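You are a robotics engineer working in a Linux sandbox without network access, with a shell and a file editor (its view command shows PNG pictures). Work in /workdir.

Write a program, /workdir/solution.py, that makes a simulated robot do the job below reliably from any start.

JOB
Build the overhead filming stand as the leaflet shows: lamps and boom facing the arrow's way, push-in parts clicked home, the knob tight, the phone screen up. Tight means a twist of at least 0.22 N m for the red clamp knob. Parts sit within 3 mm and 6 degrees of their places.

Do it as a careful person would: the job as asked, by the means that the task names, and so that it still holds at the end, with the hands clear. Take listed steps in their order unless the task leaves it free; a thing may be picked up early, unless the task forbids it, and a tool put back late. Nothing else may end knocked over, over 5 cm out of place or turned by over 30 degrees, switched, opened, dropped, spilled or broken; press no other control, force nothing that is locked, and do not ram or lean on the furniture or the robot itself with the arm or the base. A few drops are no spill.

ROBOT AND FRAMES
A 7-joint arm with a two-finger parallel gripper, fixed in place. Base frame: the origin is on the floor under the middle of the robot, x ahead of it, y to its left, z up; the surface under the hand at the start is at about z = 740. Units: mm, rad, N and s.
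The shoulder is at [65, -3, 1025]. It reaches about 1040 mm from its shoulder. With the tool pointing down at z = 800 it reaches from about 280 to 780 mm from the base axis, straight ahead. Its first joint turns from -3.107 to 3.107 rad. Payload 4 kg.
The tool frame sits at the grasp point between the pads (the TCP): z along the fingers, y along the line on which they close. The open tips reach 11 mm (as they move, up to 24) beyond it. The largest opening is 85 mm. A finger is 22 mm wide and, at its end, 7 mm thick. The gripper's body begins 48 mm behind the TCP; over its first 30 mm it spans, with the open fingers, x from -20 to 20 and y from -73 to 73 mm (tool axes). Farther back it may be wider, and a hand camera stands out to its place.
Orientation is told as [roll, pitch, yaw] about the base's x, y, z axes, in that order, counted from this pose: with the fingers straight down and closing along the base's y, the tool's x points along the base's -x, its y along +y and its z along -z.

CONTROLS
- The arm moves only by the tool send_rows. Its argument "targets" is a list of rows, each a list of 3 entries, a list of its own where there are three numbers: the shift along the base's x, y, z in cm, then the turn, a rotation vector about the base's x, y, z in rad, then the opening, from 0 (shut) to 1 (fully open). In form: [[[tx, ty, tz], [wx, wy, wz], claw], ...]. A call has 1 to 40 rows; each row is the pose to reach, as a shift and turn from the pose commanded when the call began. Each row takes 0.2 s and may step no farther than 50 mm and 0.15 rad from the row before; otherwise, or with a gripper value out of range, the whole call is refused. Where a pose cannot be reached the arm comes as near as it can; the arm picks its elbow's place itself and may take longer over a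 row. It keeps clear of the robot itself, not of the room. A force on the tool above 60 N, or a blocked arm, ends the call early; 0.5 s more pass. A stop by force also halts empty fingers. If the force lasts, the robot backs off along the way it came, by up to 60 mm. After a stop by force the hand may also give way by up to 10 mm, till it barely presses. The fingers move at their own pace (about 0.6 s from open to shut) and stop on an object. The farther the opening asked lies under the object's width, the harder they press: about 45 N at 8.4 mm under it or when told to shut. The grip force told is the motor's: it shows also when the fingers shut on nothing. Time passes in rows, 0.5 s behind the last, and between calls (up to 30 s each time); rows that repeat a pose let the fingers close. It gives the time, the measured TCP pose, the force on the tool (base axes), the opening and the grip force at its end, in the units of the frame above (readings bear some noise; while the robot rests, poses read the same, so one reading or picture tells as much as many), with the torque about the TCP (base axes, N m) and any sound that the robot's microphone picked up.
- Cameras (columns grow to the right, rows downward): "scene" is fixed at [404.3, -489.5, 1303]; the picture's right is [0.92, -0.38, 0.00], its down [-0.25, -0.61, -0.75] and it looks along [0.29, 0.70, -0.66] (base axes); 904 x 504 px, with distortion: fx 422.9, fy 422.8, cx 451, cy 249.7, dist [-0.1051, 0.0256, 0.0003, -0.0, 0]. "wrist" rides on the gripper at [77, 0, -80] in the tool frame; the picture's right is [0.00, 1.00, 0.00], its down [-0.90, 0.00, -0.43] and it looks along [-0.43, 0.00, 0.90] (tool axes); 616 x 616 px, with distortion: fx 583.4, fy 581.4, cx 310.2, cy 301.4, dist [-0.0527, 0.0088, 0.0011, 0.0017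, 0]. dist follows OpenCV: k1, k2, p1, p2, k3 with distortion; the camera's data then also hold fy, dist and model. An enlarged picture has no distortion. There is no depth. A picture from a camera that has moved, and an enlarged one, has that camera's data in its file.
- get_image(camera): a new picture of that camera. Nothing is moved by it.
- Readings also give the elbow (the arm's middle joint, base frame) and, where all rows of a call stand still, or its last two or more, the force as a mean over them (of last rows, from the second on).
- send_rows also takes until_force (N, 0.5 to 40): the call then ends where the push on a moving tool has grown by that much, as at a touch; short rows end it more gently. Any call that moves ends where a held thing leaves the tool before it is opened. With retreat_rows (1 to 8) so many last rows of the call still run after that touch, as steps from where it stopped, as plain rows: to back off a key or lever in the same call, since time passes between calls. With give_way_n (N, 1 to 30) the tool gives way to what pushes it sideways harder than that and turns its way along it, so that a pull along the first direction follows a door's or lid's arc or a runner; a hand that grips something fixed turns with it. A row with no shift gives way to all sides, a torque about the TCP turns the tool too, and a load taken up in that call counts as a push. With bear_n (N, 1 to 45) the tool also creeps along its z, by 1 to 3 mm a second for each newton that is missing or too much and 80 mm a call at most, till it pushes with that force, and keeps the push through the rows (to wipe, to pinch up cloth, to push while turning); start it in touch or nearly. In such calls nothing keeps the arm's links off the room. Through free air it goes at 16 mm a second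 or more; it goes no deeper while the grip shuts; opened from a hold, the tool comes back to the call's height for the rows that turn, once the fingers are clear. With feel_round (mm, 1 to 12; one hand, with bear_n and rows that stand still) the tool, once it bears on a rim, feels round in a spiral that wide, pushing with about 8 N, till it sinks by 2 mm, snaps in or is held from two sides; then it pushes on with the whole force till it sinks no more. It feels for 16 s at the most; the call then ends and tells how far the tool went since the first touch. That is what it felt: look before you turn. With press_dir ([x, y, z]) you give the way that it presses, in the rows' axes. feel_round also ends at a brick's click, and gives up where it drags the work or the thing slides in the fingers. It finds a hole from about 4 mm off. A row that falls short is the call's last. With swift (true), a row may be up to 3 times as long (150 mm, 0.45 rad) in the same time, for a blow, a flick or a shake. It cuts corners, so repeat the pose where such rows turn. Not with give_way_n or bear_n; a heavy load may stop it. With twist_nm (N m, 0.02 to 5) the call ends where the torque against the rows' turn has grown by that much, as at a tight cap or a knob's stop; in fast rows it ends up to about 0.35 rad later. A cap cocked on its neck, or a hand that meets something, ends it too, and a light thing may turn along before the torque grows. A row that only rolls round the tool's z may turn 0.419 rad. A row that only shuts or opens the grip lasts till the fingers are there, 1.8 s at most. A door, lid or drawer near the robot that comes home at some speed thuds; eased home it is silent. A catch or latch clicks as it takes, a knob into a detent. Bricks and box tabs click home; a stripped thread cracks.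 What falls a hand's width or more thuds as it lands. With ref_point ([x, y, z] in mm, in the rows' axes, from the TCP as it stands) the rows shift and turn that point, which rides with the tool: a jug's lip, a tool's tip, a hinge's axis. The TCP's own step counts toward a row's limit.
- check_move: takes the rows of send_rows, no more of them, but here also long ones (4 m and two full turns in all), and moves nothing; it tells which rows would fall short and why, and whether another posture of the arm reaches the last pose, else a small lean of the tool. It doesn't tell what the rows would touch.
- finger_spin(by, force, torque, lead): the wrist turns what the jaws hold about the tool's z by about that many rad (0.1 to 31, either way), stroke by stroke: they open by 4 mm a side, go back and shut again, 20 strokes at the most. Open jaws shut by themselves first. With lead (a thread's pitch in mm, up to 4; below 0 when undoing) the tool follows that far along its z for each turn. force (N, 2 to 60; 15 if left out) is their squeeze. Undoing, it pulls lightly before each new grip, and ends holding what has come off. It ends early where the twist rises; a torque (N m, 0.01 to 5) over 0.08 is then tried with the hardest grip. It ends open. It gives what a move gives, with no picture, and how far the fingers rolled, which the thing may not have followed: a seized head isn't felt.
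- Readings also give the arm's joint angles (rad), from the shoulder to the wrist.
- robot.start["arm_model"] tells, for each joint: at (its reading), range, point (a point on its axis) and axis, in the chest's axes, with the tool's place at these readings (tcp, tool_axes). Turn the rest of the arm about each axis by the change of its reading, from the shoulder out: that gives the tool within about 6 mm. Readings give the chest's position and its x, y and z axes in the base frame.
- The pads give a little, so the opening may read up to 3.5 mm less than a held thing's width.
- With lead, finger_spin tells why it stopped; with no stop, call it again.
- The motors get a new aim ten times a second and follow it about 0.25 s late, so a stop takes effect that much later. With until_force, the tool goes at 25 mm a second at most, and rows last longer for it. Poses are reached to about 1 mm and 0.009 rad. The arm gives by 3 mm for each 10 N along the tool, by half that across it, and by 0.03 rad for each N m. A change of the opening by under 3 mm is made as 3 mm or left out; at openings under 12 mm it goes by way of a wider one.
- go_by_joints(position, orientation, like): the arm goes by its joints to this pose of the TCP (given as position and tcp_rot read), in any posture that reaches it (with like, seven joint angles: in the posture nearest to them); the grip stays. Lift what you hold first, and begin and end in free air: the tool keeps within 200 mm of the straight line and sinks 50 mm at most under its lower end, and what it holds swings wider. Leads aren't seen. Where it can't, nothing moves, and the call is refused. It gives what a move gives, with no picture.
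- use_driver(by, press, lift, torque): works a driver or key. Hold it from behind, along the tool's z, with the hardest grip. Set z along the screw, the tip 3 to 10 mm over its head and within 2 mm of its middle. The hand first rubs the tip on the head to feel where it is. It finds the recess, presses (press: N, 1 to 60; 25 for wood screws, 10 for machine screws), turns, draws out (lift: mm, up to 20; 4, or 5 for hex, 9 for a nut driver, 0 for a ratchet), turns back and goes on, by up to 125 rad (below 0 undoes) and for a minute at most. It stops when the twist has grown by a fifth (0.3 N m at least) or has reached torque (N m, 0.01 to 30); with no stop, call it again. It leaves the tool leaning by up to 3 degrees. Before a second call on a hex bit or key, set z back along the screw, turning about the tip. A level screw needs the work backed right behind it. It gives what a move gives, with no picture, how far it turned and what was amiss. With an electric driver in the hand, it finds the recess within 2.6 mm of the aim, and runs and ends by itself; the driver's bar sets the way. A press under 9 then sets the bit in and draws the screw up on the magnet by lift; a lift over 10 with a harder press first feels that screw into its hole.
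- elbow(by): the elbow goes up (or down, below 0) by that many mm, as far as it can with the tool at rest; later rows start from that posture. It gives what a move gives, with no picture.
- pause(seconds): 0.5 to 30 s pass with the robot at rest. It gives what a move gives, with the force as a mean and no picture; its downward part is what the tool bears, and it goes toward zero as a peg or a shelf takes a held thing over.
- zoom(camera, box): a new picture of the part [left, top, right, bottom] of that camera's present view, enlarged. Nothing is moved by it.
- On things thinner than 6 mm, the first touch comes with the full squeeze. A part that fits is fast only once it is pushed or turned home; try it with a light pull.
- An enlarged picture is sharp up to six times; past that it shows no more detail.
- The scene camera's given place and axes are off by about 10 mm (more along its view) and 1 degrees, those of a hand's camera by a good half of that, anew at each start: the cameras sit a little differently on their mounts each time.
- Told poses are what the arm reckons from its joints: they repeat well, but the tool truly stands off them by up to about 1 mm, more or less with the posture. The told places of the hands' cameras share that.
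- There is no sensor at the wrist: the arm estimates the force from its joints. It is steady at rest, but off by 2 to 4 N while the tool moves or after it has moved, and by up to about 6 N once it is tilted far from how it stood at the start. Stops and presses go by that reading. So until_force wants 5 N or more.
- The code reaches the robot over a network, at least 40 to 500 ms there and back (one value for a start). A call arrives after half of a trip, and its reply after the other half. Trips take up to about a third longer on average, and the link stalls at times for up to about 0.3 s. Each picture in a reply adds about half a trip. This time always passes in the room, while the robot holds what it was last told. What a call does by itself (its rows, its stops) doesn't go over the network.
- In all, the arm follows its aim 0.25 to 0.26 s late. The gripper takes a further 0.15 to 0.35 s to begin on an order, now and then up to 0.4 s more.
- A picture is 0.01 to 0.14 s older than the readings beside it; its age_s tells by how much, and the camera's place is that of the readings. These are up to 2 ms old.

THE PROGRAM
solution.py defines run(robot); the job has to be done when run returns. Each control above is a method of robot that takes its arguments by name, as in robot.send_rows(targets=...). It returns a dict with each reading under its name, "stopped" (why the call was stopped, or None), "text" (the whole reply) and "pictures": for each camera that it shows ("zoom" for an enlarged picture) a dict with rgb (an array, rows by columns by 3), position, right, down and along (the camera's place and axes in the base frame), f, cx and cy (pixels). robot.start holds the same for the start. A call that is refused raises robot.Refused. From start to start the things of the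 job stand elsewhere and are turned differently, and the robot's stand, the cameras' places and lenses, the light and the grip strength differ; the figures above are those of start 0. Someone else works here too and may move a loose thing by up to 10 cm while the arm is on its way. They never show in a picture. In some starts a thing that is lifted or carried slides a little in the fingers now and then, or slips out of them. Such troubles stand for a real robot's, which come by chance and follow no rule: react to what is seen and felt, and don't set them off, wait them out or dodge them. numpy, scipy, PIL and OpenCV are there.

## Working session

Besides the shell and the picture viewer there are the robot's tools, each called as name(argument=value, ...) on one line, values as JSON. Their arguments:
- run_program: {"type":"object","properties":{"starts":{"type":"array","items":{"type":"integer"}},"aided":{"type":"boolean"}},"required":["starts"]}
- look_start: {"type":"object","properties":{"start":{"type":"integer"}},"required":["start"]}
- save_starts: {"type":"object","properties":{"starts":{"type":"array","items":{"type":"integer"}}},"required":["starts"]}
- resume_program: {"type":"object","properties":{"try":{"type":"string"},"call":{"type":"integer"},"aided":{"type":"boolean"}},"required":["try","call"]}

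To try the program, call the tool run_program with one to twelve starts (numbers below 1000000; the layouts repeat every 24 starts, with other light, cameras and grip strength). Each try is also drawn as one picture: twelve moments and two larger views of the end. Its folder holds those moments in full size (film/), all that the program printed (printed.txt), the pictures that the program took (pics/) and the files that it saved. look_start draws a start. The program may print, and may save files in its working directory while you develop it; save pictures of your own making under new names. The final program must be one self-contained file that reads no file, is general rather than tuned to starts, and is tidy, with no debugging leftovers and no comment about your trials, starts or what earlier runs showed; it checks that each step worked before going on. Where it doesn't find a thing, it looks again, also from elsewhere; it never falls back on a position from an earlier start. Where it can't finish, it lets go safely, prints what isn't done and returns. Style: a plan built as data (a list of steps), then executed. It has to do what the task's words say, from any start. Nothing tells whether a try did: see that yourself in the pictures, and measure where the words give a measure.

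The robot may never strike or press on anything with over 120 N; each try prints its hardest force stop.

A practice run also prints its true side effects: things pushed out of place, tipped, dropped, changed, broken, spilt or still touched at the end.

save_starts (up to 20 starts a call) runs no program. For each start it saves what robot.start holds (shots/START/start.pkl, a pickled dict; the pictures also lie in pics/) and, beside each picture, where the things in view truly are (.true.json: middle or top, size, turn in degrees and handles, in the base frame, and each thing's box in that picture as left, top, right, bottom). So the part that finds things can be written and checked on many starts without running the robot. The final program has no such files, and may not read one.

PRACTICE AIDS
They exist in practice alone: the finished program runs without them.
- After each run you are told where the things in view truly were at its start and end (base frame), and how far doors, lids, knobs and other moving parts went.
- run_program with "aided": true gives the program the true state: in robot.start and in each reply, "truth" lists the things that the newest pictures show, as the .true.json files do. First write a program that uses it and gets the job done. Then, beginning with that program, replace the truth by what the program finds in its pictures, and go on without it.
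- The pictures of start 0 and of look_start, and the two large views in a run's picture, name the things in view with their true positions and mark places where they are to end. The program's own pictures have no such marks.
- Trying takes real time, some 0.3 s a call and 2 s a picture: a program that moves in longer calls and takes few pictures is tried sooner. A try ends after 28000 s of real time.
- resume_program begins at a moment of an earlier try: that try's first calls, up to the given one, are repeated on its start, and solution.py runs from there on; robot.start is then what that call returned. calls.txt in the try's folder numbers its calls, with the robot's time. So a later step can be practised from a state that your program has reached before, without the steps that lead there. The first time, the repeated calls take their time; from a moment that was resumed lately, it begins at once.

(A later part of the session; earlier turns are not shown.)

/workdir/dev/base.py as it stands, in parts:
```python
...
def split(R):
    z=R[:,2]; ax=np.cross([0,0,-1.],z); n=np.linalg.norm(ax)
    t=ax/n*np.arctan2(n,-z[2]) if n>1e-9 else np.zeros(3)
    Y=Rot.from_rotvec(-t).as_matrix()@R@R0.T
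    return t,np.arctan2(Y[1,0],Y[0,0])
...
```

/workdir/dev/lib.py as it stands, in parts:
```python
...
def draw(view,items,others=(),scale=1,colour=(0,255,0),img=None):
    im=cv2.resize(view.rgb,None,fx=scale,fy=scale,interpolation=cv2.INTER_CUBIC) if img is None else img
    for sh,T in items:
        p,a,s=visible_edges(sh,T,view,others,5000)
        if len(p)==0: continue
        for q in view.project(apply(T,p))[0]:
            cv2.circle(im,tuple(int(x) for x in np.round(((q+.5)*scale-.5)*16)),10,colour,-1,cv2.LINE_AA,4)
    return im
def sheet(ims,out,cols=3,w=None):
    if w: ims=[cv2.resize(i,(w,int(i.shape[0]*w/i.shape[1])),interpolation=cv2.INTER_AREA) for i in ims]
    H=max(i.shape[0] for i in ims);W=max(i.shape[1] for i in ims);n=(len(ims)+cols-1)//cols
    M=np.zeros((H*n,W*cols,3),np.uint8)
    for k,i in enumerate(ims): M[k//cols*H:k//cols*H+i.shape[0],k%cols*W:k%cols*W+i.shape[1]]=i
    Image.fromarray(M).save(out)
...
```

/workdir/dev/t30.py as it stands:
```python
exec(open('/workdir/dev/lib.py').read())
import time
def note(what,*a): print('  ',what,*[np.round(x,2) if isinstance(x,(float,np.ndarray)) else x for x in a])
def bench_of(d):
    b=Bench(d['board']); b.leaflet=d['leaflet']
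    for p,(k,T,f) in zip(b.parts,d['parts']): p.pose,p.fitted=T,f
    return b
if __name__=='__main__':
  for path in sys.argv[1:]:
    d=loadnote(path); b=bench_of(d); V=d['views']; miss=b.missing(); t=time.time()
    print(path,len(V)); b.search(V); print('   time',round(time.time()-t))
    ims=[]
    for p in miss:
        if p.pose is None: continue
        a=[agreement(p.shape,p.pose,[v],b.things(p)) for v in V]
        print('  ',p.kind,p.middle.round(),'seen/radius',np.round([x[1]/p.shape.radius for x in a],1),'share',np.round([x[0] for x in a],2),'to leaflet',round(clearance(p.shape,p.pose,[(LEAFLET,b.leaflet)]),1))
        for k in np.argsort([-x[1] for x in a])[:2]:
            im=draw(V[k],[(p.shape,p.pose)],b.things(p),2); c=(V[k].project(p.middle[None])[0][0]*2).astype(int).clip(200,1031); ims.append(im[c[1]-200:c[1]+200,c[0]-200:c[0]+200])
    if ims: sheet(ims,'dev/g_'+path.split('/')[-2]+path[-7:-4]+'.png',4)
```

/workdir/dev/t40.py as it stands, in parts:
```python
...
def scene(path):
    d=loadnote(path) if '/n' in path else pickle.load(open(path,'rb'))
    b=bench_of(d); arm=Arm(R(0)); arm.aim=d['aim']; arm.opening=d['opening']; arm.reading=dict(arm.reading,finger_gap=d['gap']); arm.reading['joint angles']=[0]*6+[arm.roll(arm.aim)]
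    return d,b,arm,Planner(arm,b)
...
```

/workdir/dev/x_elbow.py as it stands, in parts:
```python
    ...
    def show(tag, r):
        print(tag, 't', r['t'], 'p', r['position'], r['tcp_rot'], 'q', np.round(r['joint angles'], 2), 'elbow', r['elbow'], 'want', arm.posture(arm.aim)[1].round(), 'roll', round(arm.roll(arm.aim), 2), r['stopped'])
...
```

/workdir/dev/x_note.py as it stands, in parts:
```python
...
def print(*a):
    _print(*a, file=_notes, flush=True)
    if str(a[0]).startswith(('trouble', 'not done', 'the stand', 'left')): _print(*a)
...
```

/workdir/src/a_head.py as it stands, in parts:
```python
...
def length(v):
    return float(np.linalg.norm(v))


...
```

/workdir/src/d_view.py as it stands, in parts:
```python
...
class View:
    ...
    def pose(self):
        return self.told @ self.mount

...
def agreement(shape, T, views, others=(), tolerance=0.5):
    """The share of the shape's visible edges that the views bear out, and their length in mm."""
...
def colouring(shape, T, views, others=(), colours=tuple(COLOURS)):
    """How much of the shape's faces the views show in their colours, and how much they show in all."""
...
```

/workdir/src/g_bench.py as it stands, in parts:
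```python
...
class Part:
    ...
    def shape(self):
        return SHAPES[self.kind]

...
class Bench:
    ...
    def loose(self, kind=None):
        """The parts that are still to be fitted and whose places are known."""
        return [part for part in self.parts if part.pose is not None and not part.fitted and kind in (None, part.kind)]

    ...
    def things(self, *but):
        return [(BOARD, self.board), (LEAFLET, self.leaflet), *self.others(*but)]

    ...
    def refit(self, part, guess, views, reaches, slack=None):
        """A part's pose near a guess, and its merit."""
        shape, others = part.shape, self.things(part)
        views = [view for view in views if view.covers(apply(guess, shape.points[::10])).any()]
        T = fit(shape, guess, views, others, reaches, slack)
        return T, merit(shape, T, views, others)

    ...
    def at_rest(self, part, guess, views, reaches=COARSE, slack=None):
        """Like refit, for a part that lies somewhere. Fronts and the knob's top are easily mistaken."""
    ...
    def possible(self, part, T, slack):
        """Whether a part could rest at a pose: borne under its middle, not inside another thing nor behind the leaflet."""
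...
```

```bash
cd /workdir; awk '/STEP 3/{f=1} f' runs/026_start83/notes.txt | cut -c1-200 | grep -v "before grasp\|ahead\|locate"
```

```text
STEP 3 column after call 137 t 297.8 wall 680 cpu 85 {'send_rows': 228, 'get_image': 47, 'zoom': 25}
  grasp cost 0.01 w 34 skew 0.00 open 54 grip [  0.     2.11 148.61] rpy [  0.  -10.3 -90. ]
  [32] in hand column m 0.82 d [ 0.03 -0.38  0.44] [-0.2  0.1 -0.2] at [574.79  35.42 831.32] rpy [ -0.3  -0.1 -90.1]
  [33] host foot m 0.83 d [-0.98  1.39 -0.31] [-0.  0.  0.] at [574.23  45.35 750.26] rpy [ -0.1   0.1 -90. ]
  [34] in hand column m 0.83 d [ 0.05 -0.02  0.02] [-0.  -0.   0.1] at [573.89  36.01 794.34] rpy [ -0.3  -0.1 -90.1]
  [35] host foot m 0.83 d [ 0.03 -0.06 -0.23] [-0. -0. -0.] at [574.27  45.29 750.03] rpy [ -0.1   0.1 -90.1]
      > 153 t 327.5 {'until_force': 7} F [0.2, 2.4, 0.5] Mz -0.04 gap 33.9 p [575.2, 38.4, 911.7] stopped in row 8: force; 
  lowered 1.52
  [36] in hand column m 0.83 d [0.   0.35 0.01] [0.1 0.  0. ] at [574.58  37.61 763.38] rpy [ -0.2   0.4 -90.1]
  [37] host foot m 0.85 d [ 0.15 -0.08 -0.03] [-0. -0.  0.] at [574.42  45.21 750.  ] rpy [ -0.1   0.1 -90.1]
  misfit 0.44 1.39 0.01
      > 161 t 338.7 {'until_force': 7} F [-0.8, 1.2, 1.7] Mz -0.05 gap 0.0 p [576.7, 36.4, 954.2] stopped in row 5: force; 
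      > 162 t 341.8 {'bear_n': 13} F [-0.2, -0.2, 13.8] Mz -0.01 gap 0.0 p [577.1, 36.6, 953.9] 
  pressed 13 -2.03 3 0
      > 163 t 344.8 {'bear_n': 17} F [-1.7, 1.2, 18.1] Mz -0.05 gap 0.0 p [576.5, 36.6, 952.8] heard: snap
  pressed 17 -3.13 4 0
  [38] inspect column m 0.73 d [-0.94 -0.58 -2.37] [-0.3 -0.   0.1] at [574.34  36.7  761.17] rpy [ -0.1   0.  -90. ]
  result 0.5 -0.81 0.0
STEP 4 boom after call 169 t 353.6 wall 756 cpu 89 {'send_rows': 283, 'get_image': 57, 'zoom': 32}
  grasp cost 0.00 w 32 skew 0.00 open 52 grip [-0.    0.   27.01] rpy [ 0. -0.  0.]
  [41] in hand boom m 0.78 d [ 0.28  0.12 -0.25] [-0.  -0.2 -0. ] at [610.06  36.76 968.52] rpy [ -0.    0.4 -90.1]
  [42] host column m 0.70 d [-0.29  0.12  0.06] [ 0. -0.  0.] at [574.1   37.07 761.64] rpy [ -0.1   0.1 -90. ]
  [43] in hand boom m 0.77 d [ 0.03 -0.01 -0.02] [ 0. -0.  0.] at [574.33  36.88 932.98] rpy [ -0.   -0.1 -90. ]
  [44] host column m 0.00 d [0. 0. 0.] [0. 0. 0.] at [574.1   37.07 761.64] rpy [ -0.1   0.1 -90. ]
  lowered 0.67
  [45] in hand boom m 0.76 d [0.03 0.03 0.01] [ 0.1 -0.1  0. ] at [574.83  37.37 903.19] rpy [  0.    0.1 -90. ]
  [46] host column m 0.40 d [0.34 0.08 0.19] [-0.  0. -0.] at [574.44  37.15 761.84] rpy [ -0.1   0.1 -90. ]
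  misfit 0.39 0.35 0.0
  [47] inspect boom m 0.83 d [-1.3  -0.29  0.45] [3.1 0.  0. ] at [574.13  37.02 903.78] rpy [  0.    3.2 -90. ]
  result 0.57 0.95 0.05
STEP 5 knob after call 192 t 393.9 wall 818 cpu 92 {'send_rows': 324, 'get_image': 67, 'zoom': 38}
  grasp cost 0.00 w 40.6 skew 0.00 open 60.6 grip [-0.   -0.   26.48] rpy [ 0.  0. 45.]
  [50] in hand knob m 0.77 d [-0.19  0.32 -0.6 ] [ 0.2 -0.2 -0.2] at [549.47  61.65 968.77] rpy [ -0.    0.4 -90.4]
  [51] host column m 0.74 d [-0.65 -0.77  0.12] [ 0. -0. -0.] at [573.78  36.38 761.95] rpy [ -0.1   0.1 -90. ]
  [52] in hand knob m 0.77 d [ 0.12  0.17 -0.19] [0.2 0.  0.1] at [574.21  35.81 933.48] rpy [ -0.1   0.2 -89.8]
  [53] host column m 0.34 d [-0.13 -0.23 -0.01] [-0.  -0.  -0.1] at [573.65  36.15 761.94] rpy [ -0.1   0.1 -90.1]
  lowered 5.78
  [54] in hand knob m 0.78 d [ 0.05 -0.01  0.09] [ 0.4 -0.6  0. ] at [574.11  36.25 928.92] rpy [  0.6   0.6 -89.8]
  [55] host column m 0.37 d [0.2  0.25 0.02] [-0. -0. -0.] at [573.85  36.39 761.96] rpy [ -0.1   0.1 -90.1]
  misfit 0.04 5.96 0.01
  stroke 0.03 0 [-0.   -0.56  5.85] [-0.1, 1.2, 1.2] 52.6
      > 220 t 454.9 {'twist_nm': 0.22} F [-0.1, 0.2, 0.6] Mz 0.14 gap 40.6 p [574.8, 35.9, 954.5] stopped in row 18: the torque grew by the amount asked; the commanded pose is now the measured one
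  twist -0.06
  twist -0.14
  twist -0.14
  twist -0.06
  stroke 0.04 0 [0.6  0.04 2.45] [0.2, -0.3, -0.4] 52.6
  stroke -0.04 0 [ 0.3  -0.16  3.45] [-0.2, 0.4, 1.3] 52.6
      > 237 t 496.7 {'twist_nm': 0.22} F [-0.5, 0.6, 0.3] Mz 0.12 gap 40.6 p [574.7, 36.1, 954.4] stopped in row 32: the torque grew by the amount asked; the commanded pose is now the measured one
  twist -0.07
  twist -0.1
  twist -0.12
  twist -0.12
  stroke 0.04 0 [0.4  0.14 3.95] [0.5, -0.1, -0.9] 52.6
  stroke 0.0 0 [ 0.2  -0.56  3.25] [0.0, 3.4, -0.5] 52.6
  stroke 0.01 0 [ 0.3  -0.56  2.55] [0.2, 0.1, 1.1] 52.6
      > 260 t 551.2 {'twist_nm': 0.22} F [0.2, 0.9, 1.5] Mz -0.03 gap 40.6 p [574.4, 36.2, 952.7] stopped in row 5: the torque grew by the amount asked; the commanded pose is now the measured one
  twist -0.12
  twist -0.02
  twist 0.08
  twist 0.1
  stroke 0.04 0 [-0.1   0.04  2.55] [-0.4, 0.7, -1.1] 52.6
  stroke 0.03 0 [ 0.2  -0.26  1.65] [0.2, 0.8, 0.0] 52.6
      > 277 t 592.3 {'twist_nm': 0.22} F [0.9, 0.0, 1.0] Mz -0.09 gap 40.6 p [574.4, 36.2, 951.1] stopped in row 34: the torque grew by the amount asked; the commanded pose is now the measured one
  twist -0.12
  twist -0.07
  twist -0.12
  twist -0.09
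  stroke 0.02 0 [0.1  0.34 0.95] [0.9, -0.1, 0.7] 52.6
  stroke 0.03 0 [ 0.1  -0.16  0.35] [0.5, -0.2, 0.2] 52.6
  stroke 0.02 0 [ 0.1   0.04 -0.15] [-0.4, 0.1, 2.7] 52.6
      > 300 t 650.9 {'twist_nm': 0.22} F [-0.6, -0.1, -0.7] Mz 0.05 gap 41.0 p [574.6, 36.0, 950.0] stopped in row 23: the torque grew by the amount asked; the commanded pose is now the measured one
  twist 0.08
  twist 0.01
  twist 0.05
  twist 0.11
  stroke 0.04 0 [ 0.2   0.04 -0.15] [0.4, 2.4, 0.2] 52.6
      > 311 t 668.2 {'twist_nm': 0.22} F [1.8, 0.7, 1.9] Mz -0.07 gap 41.0 p [574.4, 35.8, 950.0] heard: pop | stopped in row 10: the torque grew by the amount asked; the commanded pose is now the mea
  twist 0.01
  twist 0.4
  twist 0.41
      > 316 t 675.1 {} F [0.1, 0.1, 1.7] Mz -0.14 gap 52.6 p [574.6, 36.2, 950.0] heard: snap
  stroke 0.52 1 [ 0.1   0.14 -0.15] [0.1, 0.1, 1.7] 52.6
  [56] inspect knob m 0.62 d [-0.15  0.95 -6.46] [ -0.8   0.9 -10.4] at [573.96  37.2  922.46] rpy [  -0.2   -0.3 -100.2]
  [57] stand boom m 0.81 d [-0.56  0.19 -0.94] [-3.1 -0.  -2.1] at [573.58  37.21 902.84] rpy [  0.1   0.1 -92. ]
  result 0.98 -0.5 0.01
STEP 6 lower weight after call 322 t 686.0 wall 1217 cpu 98 {'send_rows': 697, 'get_image': 77, 'zoom': 43, 'elbow': 2}
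  grasp cost 0.00 w 38 skew 0.00 open 58 grip [-0.    0.   25.83] rpy [ 0. -0.  0.]
  [61] in hand weight m 0.95 d [ 0.45  0.22 -0.12] [ 0.2 -0.  -0.1] at [594.62 133.49 997.23] rpy [  0.    0.4 -91.9]
  [62] host boom m 0.52 d [0.11 0.12 0.06] [-0.  0. -0.] at [573.69  37.33 902.9 ] rpy [  0.1   0.1 -92.1]
  [63] in hand weight m 0.94 d [-0.04  0.01  0.05] [-0.   0.  -0.1] at [576.58 103.91 961.09] rpy [ -0.1  -0.  -92.1]
  [64] host boom m 0.57 d [-0.24 -0.25  0.02] [-0. -0. -0.] at [573.45  37.08 902.92] rpy [  0.1   0.1 -92.1]
      > 342 t 723.6 {'until_force': 7} F [0.4, -0.1, 2.6] Mz 0.0 gap 36.3 p [576.4, 103.1, 949.3] stopped in row 9: force; 
  lowered 0.33
  [65] in hand weight m 0.89 d [-0.03 -0.01  0.06] [-0.1 -0.  -0.2] at [576.14 103.33 923.1 ] rpy [  0.   -0.1 -92.2]
  [66] host boom m 0.42 d [-0.07 -0.36 -0.03] [-0.  0. -0.] at [573.39  36.72 902.89] rpy [  0.1   0.1 -92.1]
  misfit 0.55 0.08 0.0
  [67] inspect weight m 0.83 d [-0.33 -0.21 -1.17] [-0.2 -0.1 -1.3] at [576.46 102.98 922.28] rpy [  0.1  -0.4 -93.6]
  [68] stand boom m 0.82 d [ 0.25 -0.01 -0.5 ] [-0.  -0.1  0. ] at [573.63  36.71 902.39] rpy [  0.2   0.1 -92.1]
  result 0.49 -0.19 0.01
STEP 7 upper weight after call 349 t 733.5 wall 1281 cpu 102 {'send_rows': 740, 'get_image': 88, 'zoom': 48, 'elbow': 2}
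  grasp cost 0.01 w 38 skew 0.00 open 58 grip [-0.   -0.   25.83] rpy [ 0. -0. 60.]
  [71] in hand weight m 0.94 d [-0.33  0.12  0.09] [-0.2 -0.1  0.1] at [545.96 121.45 996.5 ] rpy [  0.4  -0.1 -92.2]
  [72] host boom m 0.27 d [ 0.28 -0.07  0.1 ] [0.  0.  0.1] at [573.91  36.64 902.48] rpy [  0.2   0.1 -92. ]
  [73] in hand weight m 0.88 d [-0.02 -0.09  0.06] [-0.1 -0.  -0. ] at [575.61 102.99 960.34] rpy [ -0.   -0.2 -92.2]
  [74] host boom m 0.22 d [-0.01 -0.16  0.13] [0.  0.  0.1] at [573.62  36.55 902.51] rpy [  0.2   0.1 -92. ]
  lowered 0.76
  [75] in hand weight m 0.88 d [ 0.09  0.14 -0.15] [ 0.  -0.1  0. ] at [576.5  103.05 936.96] rpy [  0.3   0.4 -92.2]
  [76] host boom m 0.29 d [ 0.14 -0.3   0.28] [0. 0. 0.] at [573.77  36.41 902.67] rpy [  0.2   0.1 -92.1]
  misfit 0.59 0.49 0.01
  [77] inspect weight m 0.76 d [-0.48  1.09 -0.94] [-0.8  0.3 -1. ] at [576.45 103.83 936.14] rpy [  0.2  -0.4 -93.2]
  [78] stand boom m 0.81 d [-0.08  0.21  0.04] [-0.  -0.1  0. ] at [573.55  36.92 902.42] rpy [  0.2   0.1 -92.1]
  result 0.95 -0.36 0.01
STEP 8 cradle after call 375 t 786.6 wall 1338 cpu 105 {'send_rows': 781, 'get_image': 95, 'zoom': 53, 'elbow': 2}
  grasp cost 0.01 w 40 skew 0.00 open 60 grip [-0.   -0.   31.57] rpy [ 0. -0. 90.]
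  [81] in hand cradle m 0.78 d [ 0.29 -0.2  -0.62] [ 0.4 -0.4  0.2] at [ 568.4  -102.38  961.63] rpy [  0.6   0.5 -91.8]
  [82] host boom m 0.41 d [ 0.62 -0.    0.25] [-0.  0.  0.] at [574.17  36.91 902.67] rpy [  0.2   0.  -92.1]
  [83] in hand cradle m 0.78 d [0.03 0.01 0.11] [-0.   0.  -0.1] at [570.44 -66.81 926.6 ] rpy [ -0.   -0.1 -92. ]
  [84] host boom m 0.31 d [ 0.34 -0.41  0.17] [0.  0.  0.2] at [574.51  36.51 902.84] rpy [  0.2   0.1 -91.9]
  lowered 2.68
  [85] in hand cradle m 0.80 d [-0.    0.05 -0.  ] [ 0.1  0.  -0. ] at [571.01 -67.5  913.71] rpy [ -0.   0. -92.]
  [86] host boom m 0.28 d [-0.03 -0.35 -0.06] [-0.   0.  -0.1] at [574.48  36.16 902.78] rpy [  0.2   0.1 -92. ]
  misfit 0.06 2.97 0.01
      > 401 t 835.4 {'bear_n': 13} F [-0.5, -0.6, 12.6] Mz 0.03 gap 0.0 p [572.8, -67.9, 952.1] 
  pressed 13 -3.21 5 1
      > 402 t 838.4 {'bear_n': 17} F [0.6, -0.5, 16.8] Mz 0.01 gap 0.0 p [572.8, -67.9, 952.0] 
  pressed 17 -3.31 5 1
      > 403 t 841.5 {'bear_n': 21} F [2.7, -3.4, 20.8] Mz 0.0 gap 0.0 p [572.5, -68.0, 951.1] heard: snap
  pressed 21 -4.21 6 1
  [87] inspect cradle m 0.68 d [-1.97  1.05 -2.7 ] [-0.1  0.1 -0.2] at [569.67 -66.45 910.73] rpy [ -0.   -0.2 -92.1]
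  [88] stand boom m 0.77 d [-0.96  0.81 -0.25] [-0.   0.  -0.2] at [573.55  37.32 902.59] rpy [  0.2   0.  -92.1]
  result 0.16 0.2 0.01
STEP 9 phone after call 409 t 852.5 wall 1426 cpu 109 {'send_rows': 849, 'get_image': 105, 'zoom': 58, 'elbow': 2}
  grasp cost 0.00 w 58 skew 0.00 open 78 grip [ 0.    0.   17.26] rpy [  0.  -0. -90.]
  [91] in hand phone m 0.82 d [-0.11 -0.27  0.09] [ 0.2  0.4 -0.1] at [ 568.38 -101.47  974.36] rpy [ -0.5   0.3 -92.2]
  [92] host cradle m 0.77 d [ 1.32 -0.68  0.62] [ 0.  0. -0.] at [570.99 -67.13 911.35] rpy [ -0.   -0.2 -92.2]
  [93] in hand phone m 0.83 d [ 0.01  0.01 -0.05] [ 0.1 -0.   0. ] at [570.94 -67.35 938.58] rpy [ -0.   -0.  -92.1]
  [94] host cradle m 0.82 d [ 0.06 -0.42  0.37] [0.  0.  0.1] at [571.05 -67.55 911.72] rpy [ -0.1  -0.2 -92.1]
  lowered -0.24
  [95] in hand phone m 0.88 d [0.07 0.   0.08] [ 0.1 -0.1 -0. ] at [571.52 -67.03 928.28] rpy [ -0.1   0.2 -92.1]
  [96] host cradle m 0.73 d [0.3  0.02 0.05] [ 0.  0. -0.] at [571.35 -67.53 911.77] rpy [ -0.1  -0.2 -92.1]
  misfit 0.47 -0.49 0.01
  [97] inspect phone m 0.80 d [-2.05  1.16 -1.51] [-0.5 -0.   0. ] at [570.26 -66.19 927.04] rpy [ -0.   -0.4 -92.1]
  [98] stand cradle m 0.67 d [-1.35  0.91 -1.14] [-0.1  0.1 -0. ] at [570.   -66.62 910.63] rpy [ -0.2  -0.3 -92.1]
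  [99] stand boom m 0.57 d [ 0.54 -0.05 -0.1 ] [-0.1 -0.2  0. ] at [574.1   37.28 902.49] rpy [  0.4  -0.  -92.1]
  result 0.4 -0.59 0.0
the stand is built
```

```bash
cd /workdir; for d in runs/020_start* runs/026_start*; do echo "$d pops: $(grep -c 'heard: pop' $d/notes.txt) boom: $(grep 'stand boom' $d/notes.txt | tail -1 | sed 's/.*at//') final: $(grep stroke $d/notes.txt | tail -1 | cut -c1-16) n=$(grep -c stroke $d/notes.txt)"; done; grep -B6 -A5 "heard: pop" runs/020_start*/notes.txt runs/026_start*/notes.txt | cut -c1-190 | head -120
```

```text
runs/020_start12 pops: 0 boom:  final:  n=0
runs/020_start13 pops: 0 boom:  [623.62 -14.66 902.88] rpy [  1.4  -0.  -90.7] final:   stroke 0.32 0  n=12
runs/020_start14 pops: 0 boom:  final:  n=0
runs/020_start15 pops: 0 boom:  [624.68 -16.14 903.15] rpy [  0.6  -0.2 -90.2] final:   stroke 0.45 0  n=12
runs/020_start16 pops: 1 boom:  [576.77 136.54 903.25] rpy [  0.3   0.2 -91.7] final:   stroke 0.57 1  n=12
runs/020_start17 pops: 0 boom:  [574.97  35.29 903.63] rpy [  1.2  -0.1 -90.3] final:   stroke 0.4 0 [ n=14
runs/020_start18 pops: 0 boom:  [577.36  35.57 902.94] rpy [  1.   -0.1 -90.1] final:   stroke 0.45 0  n=13
runs/020_start19 pops: 0 boom:  [574.41  36.16 902.77] rpy [  0.4  -0.1 -90.1] final:   stroke 0.48 0  n=15
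runs/020_start20 pops: 0 boom:  [575.47 -15.61 902.8 ] rpy [  0.5  -0.1 -90.2] final:   stroke 0.6 0 [ n=16
runs/020_start21 pops: 0 boom:  [574.39  35.9  902.99] rpy [  1.3  -0.1 -90.5] final:   stroke 0.46 0  n=12
runs/020_start22 pops: 0 boom:  [574.9  -65.7  903.64] rpy [  0.8   0.1 -90.4] final:   stroke 0.46 0  n=11
runs/020_start23 pops: 0 boom:  [624.45  83.68 902.92] rpy [  0.3  -0.1 -89.9] final:   stroke 0.45 0  n=13
runs/026_start73 pops: 0 boom:  [624.15  35.71 903.1 ] rpy [  1.3  -0.2 -90.3] final:   stroke 0.47 0  n=13
runs/026_start74 pops: 0 boom:  [574.68  36.07 902.71] rpy [  0.9   0.  -90.4] final:   stroke 0.55 0  n=12
runs/026_start75 pops: 0 boom:  [624.91  34.62 903.08] rpy [  0.4  -0.1 -90.3] final:   stroke 0.64 0  n=16
runs/026_start76 pops: 0 boom:  [574.42 -16.02 902.06] rpy [  0.8  -0.  -90.3] final:   stroke 0.36 0  n=14
runs/026_start77 pops: 0 boom:  final:  n=0
runs/026_start78 pops: 0 boom:  [  84.72 -525.96  903.09] rpy [  0.4   0.1 179.9] final:   stroke 0.4 0 [ n=13
runs/026_start79 pops: 0 boom:  [575.83  35.01 902.65] rpy [  0.6  -0.1 -90.4] final:   stroke 0.49 0  n=13
runs/026_start80 pops: 0 boom:  [574.4  -66.22 903.4 ] rpy [  0.8   0.1 -90.3] final:   stroke 0.49 0  n=11
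runs/026_start81 pops: 0 boom:  [576.8   36.29 902.9 ] rpy [  0.6  -0.1 -90.1] final:   stroke 0.4 0 [ n=12
runs/026_start82 pops: 0 boom:  [576.42 -64.68 904.24] rpy [  0.8  -0.  -90.3] final:   stroke 0.6 0 [ n=13
runs/026_start83 pops: 1 boom:  [574.1   37.28 902.49] rpy [  0.4  -0.  -92.1] final:   stroke 0.52 1  n=13
runs/026_start84 pops: 0 boom:  [574.31  34.08 902.04] rpy [  0.9  -0.1 -90. ] final:   stroke 0.46 0  n=13
runs/020_start16/notes.txt-  stroke 0.0 0 [-1.41 -0.44  0.89] [-1.2, -0.2, -0.7] 52.8
runs/020_start16/notes.txt-  stroke 0.09 0 [-1.51  1.36 -0.21] [0.2, 0.5, -0.9] 52.8
runs/020_start16/notes.txt-  stroke 0.01 0 [-0.91  1.16 -0.51] [-0.5, -0.4, -0.7] 52.8
runs/020_start16/notes.txt-      > 314 t 687.2 {'twist_nm': 0.22} F [-3.4, -0.9, -1.8] Mz -0.12 gap 40.8 p [574.9, 136.0, 949.4] stopped in row 32: the torque grew by the amount asked; the c
runs/020_start16/notes.txt-  twist 0.32
runs/020_start16/notes.txt-  twist 0.28
runs/020_start16/notes.txt:      > 318 t 692.2 {} F [-2.3, -1.6, 2.8] Mz -0.06 gap 40.8 p [574.8, 136.3, 949.3] heard: pop
runs/020_start16/notes.txt-  twist 0.0
runs/020_start16/notes.txt-  twist 0.46
runs/020_start16/notes.txt-  twist 0.26
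runs/020_start16/notes.txt-  twist 0.37
runs/020_start16/notes.txt-  twist 0.62
--
runs/026_start83/notes.txt-      > 300 t 650.9 {'twist_nm': 0.22} F [-0.6, -0.1, -0.7] Mz 0.05 gap 41.0 p [574.6, 36.0, 950.0] stopped in row 23: the torque grew by the amount asked; the com
runs/026_start83/notes.txt-  twist 0.08
runs/026_start83/notes.txt-  twist 0.01
runs/026_start83/notes.txt-  twist 0.05
runs/026_start83/notes.txt-  twist 0.11
runs/026_start83/notes.txt-  stroke 0.04 0 [ 0.2   0.04 -0.15] [0.4, 2.4, 0.2] 52.6
runs/026_start83/notes.txt:      > 311 t 668.2 {'twist_nm': 0.22} F [1.8, 0.7, 1.9] Mz -0.07 gap 41.0 p [574.4, 35.8, 950.0] heard: pop | stopped in row 10: the torque grew by the amount ask
runs/026_start83/notes.txt-  twist 0.01
runs/026_start83/notes.txt-  twist 0.4
runs/026_start83/notes.txt-  twist 0.41
runs/026_start83/notes.txt-      > 316 t 675.1 {} F [0.1, 0.1, 1.7] Mz -0.14 gap 52.6 p [574.6, 36.2, 950.0] heard: snap
runs/026_start83/notes.txt-  stroke 0.52 1 [ 0.1   0.14 -0.15] [0.1, 0.1, 1.7] 52.6
```

View /workdir/runs/026_start84/film.png

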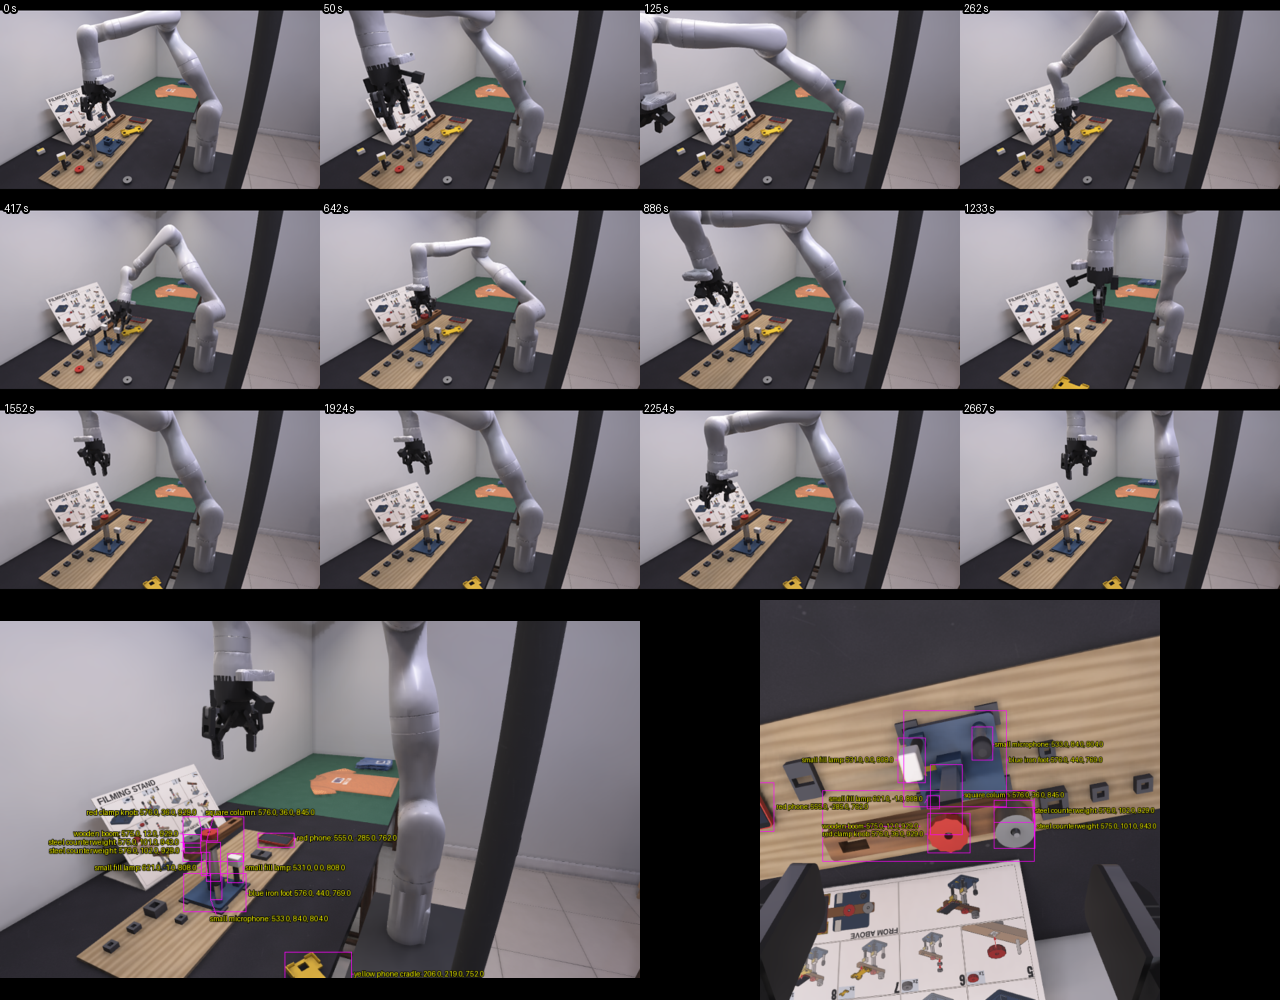

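```bash
cd /workdir; f(){ awk -v a=$2 -v b=$3 '$1>=a && $1<=b' runs/$1/log.txt | sed 's/rot.*F/F/; s/q \[.*, \([-0-9.]*\)\]/q7 \1/' | cut -c1-170; echo; }; f 020_start16 312 326; f 026_start83 308 317; grep -n "STEP 6" runs/026_start75/notes.txt runs/026_start82/notes.txt | cut -c1-90
```

```text
312 t 679.2 rows 3 p [576.3, 135.1, 950.1] F [-0.5, -0.8, -2.5] M [0.05, -0.01, 0.05] gap 40.8 q7 1.386 stop None
313 t 680.3 rows 2 p [576.3, 135.1, 950.1] F [-0.8, -1.1, 2.3] M [0.03, 0.06, 0.05] gap 40.8 q7 1.395 stop None
314 t 687.2 rows 35 p [574.9, 136.0, 949.4] F [-3.4, -0.9, -1.8] M [0.07, -0.39, -0.12] gap 40.8 q7 -1.117 stop stopped in row 32: the torque grew by the amount asked; th
315 t 688.4 rows 2 p [574.9, 136.1, 949.4] F [-3.5, -1.4, 1.6] M [0.03, -0.34, -0.07] gap 40.8 q7 -1.115 stop None
316 t 689.7 rows 3 p [574.9, 136.2, 949.4] F [-3.0, -2.1, 3.8] M [0.01, -0.13, 0.26] gap 40.8 q7 -1.138 stop None
317 t 690.9 rows 3 p [574.8, 136.2, 949.4] F [-2.7, -1.5, 2.5] M [-0.01, -0.22, 0.22] gap 40.8 q7 -1.168 stop None
318 t 692.2 rows 3 p [574.8, 136.3, 949.3] F [-2.3, -1.6, 2.8] M [0.0, -0.19, -0.06] gap 40.8 q7 -1.211 stop None
319 t 693.5 rows 3 p [574.8, 136.3, 949.3] F [-1.5, -2.5, 2.9] M [0.15, -0.27, 0.4] gap 40.8 q7 -1.237 stop None
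320 t 694.8 rows 3 p [574.9, 136.4, 949.3] F [-2.3, -2.3, 3.5] M [0.22, -0.28, 0.2] gap 40.8 q7 -1.274 stop None
321 t 696.1 rows 3 p [574.9, 136.4, 949.3] F [-1.3, -2.4, 2.8] M [0.06, -0.12, 0.31] gap 40.8 q7 -1.302 stop None
322 t 697.3 rows 3 p [574.7, 136.5, 949.3] F [-0.6, -2.4, 2.0] M [0.1, 0.12, 0.56] gap 40.8 q7 -1.337 stop None
323 t 699.2 rows 3 p [575.2, 136.4, 946.5] F [-1.2, -1.2, -1.5] M [-0.08, -0.17, -0.01] gap 52.8 q7 -1.358 stop None
324 t 700.9 rows 5 p [575.9, 135.9, 1011.8] F [-2.3, -1.9, -0.9] M [0.25, -0.3, -0.09] gap 52.8 q7 -1.297 stop None
326 t 708.1 rows 20 p [534.9, 231.2, 1083.0] F [-1.2, -1.2, -1.5] M [0.05, -0.21, -0.12] gap 52.8 q7 0.89 stop None

308 t 662.6 rows 7 p [574.5, 36.0, 950.4] F [1.1, 0.1, 0.8] M [-0.1, 0.21, 0.1] gap 52.6 q7 1.21 stop None
309 t 664.2 rows 3 p [574.6, 36.1, 950.2] F [2.5, -0.1, -0.1] M [0.02, 0.23, 0.1] gap 41.0 q7 1.208 stop None
310 t 665.3 rows 2 p [574.5, 36.2, 950.2] F [3.8, -1.0, 4.8] M [0.02, 0.3, 0.12] gap 41.0 q7 1.206 stop None
311 t 668.2 rows 35 p [574.4, 35.8, 950.0] F [1.8, 0.7, 1.9] M [-0.05, 0.06, -0.07] gap 41.0 q7 0.438 stop stopped in row 10: the torque grew by the amount asked; the com
312 t 669.3 rows 2 p [574.5, 36.1, 950.0] F [0.9, 0.1, 6.8] M [-0.05, 0.19, -0.06] gap 41.0 q7 0.438 stop None
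313 t 670.5 rows 3 p [574.6, 36.3, 950.0] F [0.4, 0.0, 4.8] M [-0.03, 0.2, -0.02] gap 41.0 q7 0.408 stop None
314 t 671.7 rows 3 p [574.7, 36.2, 950.0] F [-0.4, 0.4, 6.9] M [-0.39, 0.22, 0.37] gap 41.0 q7 0.386 stop None
315 t 673.0 rows 3 p [574.6, 36.2, 950.0] F [-0.3, -1.9, 6.9] M [-0.09, 0.19, 0.38] gap 41.0 q7 0.351 stop None
316 t 675.1 rows 3 p [574.6, 36.2, 950.0] F [0.1, 0.1, 1.7] M [-0.19, 0.11, -0.14] gap 52.6 q7 0.353 stop None
317 t 676.7 rows 5 p [575.0, 35.1, 1012.6] F [0.5, 0.1, -2.3] M [-0.13, 0.05, 0.05] gap 52.6 q7 0.396 stop None

runs/026_start75/notes.txt:205:STEP 6 lower weight after call 391 t 825.7 wall 1326 cpu 91
runs/026_start82/notes.txt:172:STEP 6 lower weight after call 329 t 789.9 wall 1272 cpu 93
```

```bash
cd /workdir; cat src/d_view.py; cat > dev/t44.py <<'E'
exec(open('/workdir/dev/t40.py').read().split("if __name__=='__main__':\n    d,b")[0])
def note(*a): pass
d,b,arm,pl=scene('runs/026_start77/n033.pkl'); V=d['views']
for part in b.loose():
    close=[v for v in V if length(part.middle-v.pose[:3,3])<540]
    a=agreement(part.shape,part.pose,close,b.things(part))
    T,w=b.at_rest(part,part.pose,close,(3,1.5,.8))
    print(part.kind,len(close),np.round(a,2),6*part.shape.radius,round(w,2),[round(length(part.middle-v.pose[:3,3])) for v in V],[np.round(agreement(part.shape,part.pose,[v],b.things(part)),2) for v in V],colouring(part.shape,part.pose,close,b.things(part)))
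sheet([draw(v,[(p.shape,p.pose) for p in b.loose('phone')]) for v in V],'pics/t44.png',2)
E
OMP_NUM_THREADS=1 python3 dev/t44.py
```

```text
# ---------------------------------------------------------------- pictures

def camera_pose(picture):
    T = np.eye(4)
    axes = np.array([picture["right"], picture["down"], picture["along"]], float).T
    T[:3, :3] = Rotation.from_matrix(axes).as_matrix()
    T[:3, 3] = picture["position"]
    return T


class View:
    """A picture without distortion, and the pose of the camera that took it."""

    def __init__(self, picture, mount=None, hand=()):
        self.K = np.array([[picture["f"], 0, picture["cx"]],
                           [0, picture.get("fy", picture["f"]), picture["cy"]], [0, 0, 1.0]])
        self.rgb = np.ascontiguousarray(picture["rgb"], np.uint8)
        if "dist" in picture:
            self.rgb = cv2.undistort(self.rgb, self.K, np.array(picture["dist"], float))
        self.told = camera_pose(picture)
        self.mount = np.eye(4) if mount is None else mount
        self.hand = list(hand)
        self.tones = {}

    @property
    def pose(self):
        return self.told @ self.mount

    def project(self, points):
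        """Pixels and depths of points."""
        local = apply(inverse(self.pose), points)
        depth = np.maximum(local[..., 2], 1e-3)
        return local[..., :2] / depth[..., None] * self.K.diagonal()[:2] + self.K[:2, 2], depth

    def covers(self, points, border=4):
        pixels, depth = self.project(points)
        size = np.array(self.rgb.shape[1::-1])
        return (depth > 20) & (pixels > border).all(-1) & (pixels < size - 1 - border).all(-1)

    def shows(self, points, others):
        """Which points are in the picture and not behind the hand or the other things."""
        seen = self.covers(points)
        for shape, T in [*self.hand, *others]:
            if seen.any():
                back = inverse(T)
                seen[seen] = ~shape.hides(apply(back, self.pose[:3, 3]), apply(back, points[seen]))
        return seen

    def tone(self, blur):
        """The picture on a log scale, on which edges count alike in light and in shade."""
        if blur not in self.tones:
            self.tones = {blur: np.log(cv2.GaussianBlur(self.rgb.astype(np.float32), (0, 0), blur) + 25)}
        return self.tones[blur]


def lookup(image, pixels):
    pixels = np.ascontiguousarray(pixels, np.float32)
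    return cv2.remap(image, pixels, None, cv2.INTER_LINEAR, borderMode=cv2.BORDER_REPLICATE)


# ---------------------------------------------------------------- fitting shapes to edges

FAINT_EDGE = 0.012
ANY = (-9, 9)
COLOURS = {  # ranges of red over green, green over blue, and green, on the log scale
    "red": ((0.3, 9), (-9, 0.25), ANY), "yellow": ((-0.1, 0.4), (0.3, 9), ANY),
    "brown": ((0.15, 0.5), (0.05, 0.5), ANY), "grey": ((-0.2, 0.22), (-9, 0.3), ANY),
    "white": ((-0.2, 0.22), (-9, 0.25), (4.5, 9)), "dark": (ANY, ANY, (0, 4.8)),
    "glass": ((-0.2, 0.2), ANY, ANY)}


def find_edges(view, points, along, reach):
    """Searches across each projected edge, up to reach mm, for the picture's edge.

    Gives the normals of the planes of sight, the offsets in mm and the edges' clearness.
    """
    pixels, depth = view.project(points)
    tangent = unit(view.project(points + 0.1 * along)[0] - pixels)
    across = np.c_[-tangent[:, 1], tangent[:, 0]]
    scale = view.K[0, 0] / depth
    span = max(2.5, reach * float(np.median(scale)))
    stride = max(1.0, span / 14)
    steps = np.arange(-int(span / stride) - 2, int(span / stride) + 3) * stride
    image = view.tone(0.8 if stride < 1.5 else 1.6)
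    line = pixels[:, None] + steps[:, None] * across[:, None]
    before, middle, after = (lookup(image, line + k * 1.5 * tangent[:, None]) for k in (-1, 0, 1))
    profile = (before + middle + after) / 3
    slope = np.linalg.norm(profile[:, 2:] - profile[:, :-2], axis=2) / 2
    aslant = np.linalg.norm(after - before, axis=2)[:, 2:-2] / 3 * stride
    a, b, c = slope[:, :-2], slope[:, 1:-1], slope[:, 2:]
    peak = (b >= a) & (b > c) & (aslant < 0.45 * b + 0.003)
    clear = peak * b ** 2 / (b ** 2 + (2 * FAINT_EDGE) ** 2) * (b > 0.7 * FAINT_EDGE)
    merit = clear * (b / b.max(1, keepdims=True).clip(1e-6)) ** 0.25 * np.exp(-(steps[2:-2] / span) ** 2)
    rows, best = np.arange(len(points)), merit.argmax(1)
    a, b, c = a[rows, best], b[rows, best], c[rows, best]
    between = ((a - c) / np.minimum(2 * (a - 2 * b + c), -1e-9)).clip(-0.5, 0.5)
    offset = (steps[2:-2][best] + between * stride) / scale
    slant = ((pixels - view.K[:2, 2]) / view.K.diagonal()[:2] * across).sum(1)
    return np.c_[across, -slant] @ view.pose[:3, :3].T, offset, clear[rows, best]


def visible_edges(shape, T, view, others, most=500):
    """Points, directions and lengths, in the shape's frame, of its edges that a view shows."""
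    eye = apply(inverse(T), view.pose[:3, 3])
    index = shape.outline(eye)
    index = index[view.shows(apply(T, shape.points[index]), others)]
    skip = len(index) // most + 1
    index = index[::skip]
    points, along = shape.points[index], shape.along[index]
    size = shape.size[index] * skip * np.linalg.norm(np.cross(along, unit(points - eye)), axis=1)
    return points, along, size


def edge_terms(view, T, edges, reach):
    """One view's part in a least-squares step: points, normals, offsets and weights."""
    points, along, size = edges
    points = apply(T, points)
    normals, offset, clear = find_edges(view, points, along @ T[:3, :3].T, reach)
    pixel = float(np.median(view.project(points)[1])) / view.K[0, 0]
    noise = max(0.35 * reach, 0.6 * pixel)
    return points, normals, offset, size * clear / (noise ** 2 + offset ** 2) / 8


def slopes(points, normals, about):
    return np.c_[normals, np.cross(points - about, normals)]


def nudged(T, step, about):
    return shifted(turned(T, step[3:], about), step[:3])


def fit(shape, T, views, others=(), reaches=(5, 3, 2, 1.2, 0.7, 0.4), slack=None):
    """The pose near T that lays the shape's edges on those in the views.

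    slack tells how far T may be off: along and about the three axes of a frame.
    """
    axes, spread = slack or (np.eye(3), (30, 30, 30, 0.7, 0.7, 0.7))
    scaled = np.kron(np.eye(2), axes) / spread
    prior = scaled @ scaled.T
    first = T
    for reach in reaches:
        sights = [(view, visible_edges(shape, T, view, others)) for view in views]
        for _ in range(3):
            about = apply(T, shape.middle)
            moved = np.r_[about - apply(first, shape.middle), turn_between(first, T)]
            A, b = prior.copy(), -prior @ moved
            for view, edges in sights:
                if len(edges[0]) > 5:
                    points, normals, offset, weight = edge_terms(view, T, edges, reach)
                    J = slopes(points, normals, about)
                    A += J.T @ (J * weight[:, None])
                    b += J.T @ (offset * weight)
            T = nudged(T, np.linalg.solve(A, b), about)
    return T


def agreement(shape, T, views, others=(), tolerance=0.5):
    """The share of the shape's visible edges that the views bear out, and their length in mm."""
    good = total = 0.0
    for view in views:
        points, along, size = visible_edges(shape, T, view, others)
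        if len(points) > 5:
            points = apply(T, points)
            _, offset, clear = find_edges(view, points, along @ T[:3, :3].T, 2 * tolerance)
            pixel = view.project(points)[1] / view.K[0, 0]
            good += (size * clear * np.exp(-offset ** 2 / (tolerance ** 2 + pixel ** 2))).sum()
            total += size.sum()
    return good / max(total, 1e-6), total


def colouring(shape, T, views, others=(), colours=tuple(COLOURS)):
    """How much of the shape's faces the views show in their colours, and how much they show in all."""
    good = total = 1e-6
    for view in views:
        eye, points = apply(inverse(T), view.pose[:3, 3]), shape.skin + 0.1 * shape.skin_normals
        facing = (unit(eye - points) * shape.skin_normals).sum(1)
        index = np.flatnonzero((facing > 0.15) & np.isin(shape.skin_colours, colours))
        index = index[~shape.hides(eye, points[index]) & view.shows(apply(T, points[index]), others)]
        if len(index):
            red, green, blue = lookup(view.tone(0.8), view.project(apply(T, points[index]))[0][None])[0].T
            tone = np.c_[red - green, green - blue, green]
            low, high = np.array([COLOURS[c] for c in shape.skin_colours[index]]).transpose(2, 0, 1)
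            good += facing[index] @ ((tone > low) & (tone < high)).all(1)
            total += facing[index].sum()
    return good, total


def calibrate(shape, T, views, mount, others=(), reaches=(12, 9, 7, 5, 4, 3, 2, 1.5)):
    """Fits the shape's pose together with the camera's error on its mount (changed in place)."""
    prior = np.diag(1 / np.array([50, 50, 50, 0.5, 0.5, 0.5, 6, 6, 6, 0.02, 0.02, 0.02]) ** 2)
    for reach in reaches:
        sights = [(view, visible_edges(shape, T, view, others, 900)) for view in views]
        for _ in range(3):
            about = apply(T, shape.middle)
            A = prior.copy()
            b = -prior @ np.r_[np.zeros(6), mount[:3, 3], turn_between(np.eye(4), mount)]
            for view, edges in sights:
                if len(edges[0]) > 5:
                    points, normals, offset, weight = edge_terms(view, T, edges, reach)
                    local = apply(inverse(view.pose), points), normals @ view.pose[:3, :3]
                    J = np.c_[slopes(points, normals, about), -slopes(*local, 0)]
                    weight *= 30 / max(weight.sum(), 30)
                    A += J.T @ (J * weight[:, None])
                    b += J.T @ (offset * weight)
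            step = np.linalg.solve(A, b)
            T = nudged(T, step[:6], about)
            mount[:] = mount @ pose(step[6:9], step[9:])
    return T


def guess_mount(poses, views, mount):
    """One pose and the camera's error on its mount (changed in place) from the poses fitted in single views."""
    sightings = [inverse(view.pose) @ T for T, view in zip(poses, views)]

    def errors(x):
        T = poses[0] @ pose(x[:3], x[3:6])
        offs = [inverse(T) @ view.told @ pose(x[6:9], x[9:]) @ seen for view, seen in zip(views, sightings)]
        return np.concatenate([x[6:9] / 10, x[9:] / 0.02,
                               *(np.r_[D[:3, 3], 100 * turn_between(np.eye(4), D)] for D in offs)])

    x = least_squares(errors, np.zeros(12), loss="soft_l1").x
    mount[:] = pose(x[6:9], x[9:])
    return poses[0] @ pose(x[:3], x[3:6])


cradle 2 [   0.43 2445.23] 452.2966393861444 0.49 [497, 438] [array([   0.37, 1203.81]), array([   0.49, 1241.42])] (np.float64(725.1250826850574), np.float64(725.1250826850574))
boom 2 [   0.67 1647.43] 694.9971222962006 0.75 [423, 475] [array([  0.63, 989.7 ]), array([  0.72, 657.73])] (np.float64(657.1814542728471), np.float64(660.1200458100202))
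phone 1 [  0.64 583.3 ] 411.4547848792137 0.72 [587, 509] [array([  0.54, 910.51]), array([  0.64, 583.3 ])] (np.float64(225.74052807458926), np.float64(276.171290480465))
knob 2 [0. 0.] 183.07375562870828 0.0 [464, 422] [array([0., 0.]), array([0., 0.])] (1e-06, 1e-06)
weight 2 [0. 0.] 166.60132052297786 0.0 [410, 442] [array([0., 0.]), array([0., 0.])] (1e-06, 1e-06)
weight 2 [0. 0.] 166.60132052297786 0.0 [477, 457] [array([0., 0.]), array([0., 0.])] (1e-06, 1e-06)
column 2 [   0.66 1028.46] 522.7946537599634 0.68 [383, 384] [array([  0.71, 439.99]), array([  0.62, 588.48])] (np.float64(138.64824091670664), np.float64(138.64824091670664))
```

```bash
cd /workdir; cat > dev/t44.py <<'E'
exec(open('/workdir/dev/t40.py').read().split("if __name__=='__main__':\n    d,b")[0])
def note(*a): pass
for n in (31,33,35,37,39):
  d,b,arm,pl=scene(f'runs/026_start77/n0{n}.pkl'); V=d['views']
  for part in b.loose('phone'):
    close=[v for v in V if length(part.middle-v.pose[:3,3])<540]
    a=agreement(part.shape,part.pose,close,b.things(part))
    T,w=b.at_rest(part,part.pose,close,(3,1.5,.8))
    T1,w1=b.refit(part,part.pose,close,(3,1.5,.8))
    print(part.kind,len(close),np.round(a,2),round(w,2),round(w1,2),show(part.pose),show(T1),b.possible(part,T1,7))
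E
OMP_NUM_THREADS=1 python3 dev/t44.py
```

```text
phone 1 [  0.67 615.47] 0.72 0.71 [ 605.35 -285.73  758.58] rpy [ -0.01   0.03 -90.08] [ 602.84 -281.56  764.52] rpy [ -2.97   1.14 -92.29] True
phone 1 [  0.64 583.3 ] 0.72 0.72 [ 605.59 -285.57  758.54] rpy [ 0.04 -0.03 89.91] [ 602.45 -281.56  764.48] rpy [ 2.23 -1.21 88.29] True
phone 1 [  0.69 585.09] 0.0 0.71 [ 605.85 -285.86  758.36] rpy [ 0.03 -0.03 89.92] [ 601.11 -279.3   767.35] rpy [ 2.36 -1.73 88.12] False
phone 1 [  0.65 577.25] 0.7 0.7 [ 605.78 -285.61  758.62] rpy [ 0.04 -0.02 89.98] [ 602.06 -280.5   765.96] rpy [ 2.53 -1.35 88.05] True
phone 1 [  0.7  575.74] 0.72 0.72 [ 605.59 -285.67  758.82] rpy [ 0.05 -0.03 89.98] [ 601.91 -280.2   765.96] rpy [ 2.77 -1.46 87.87] True
```

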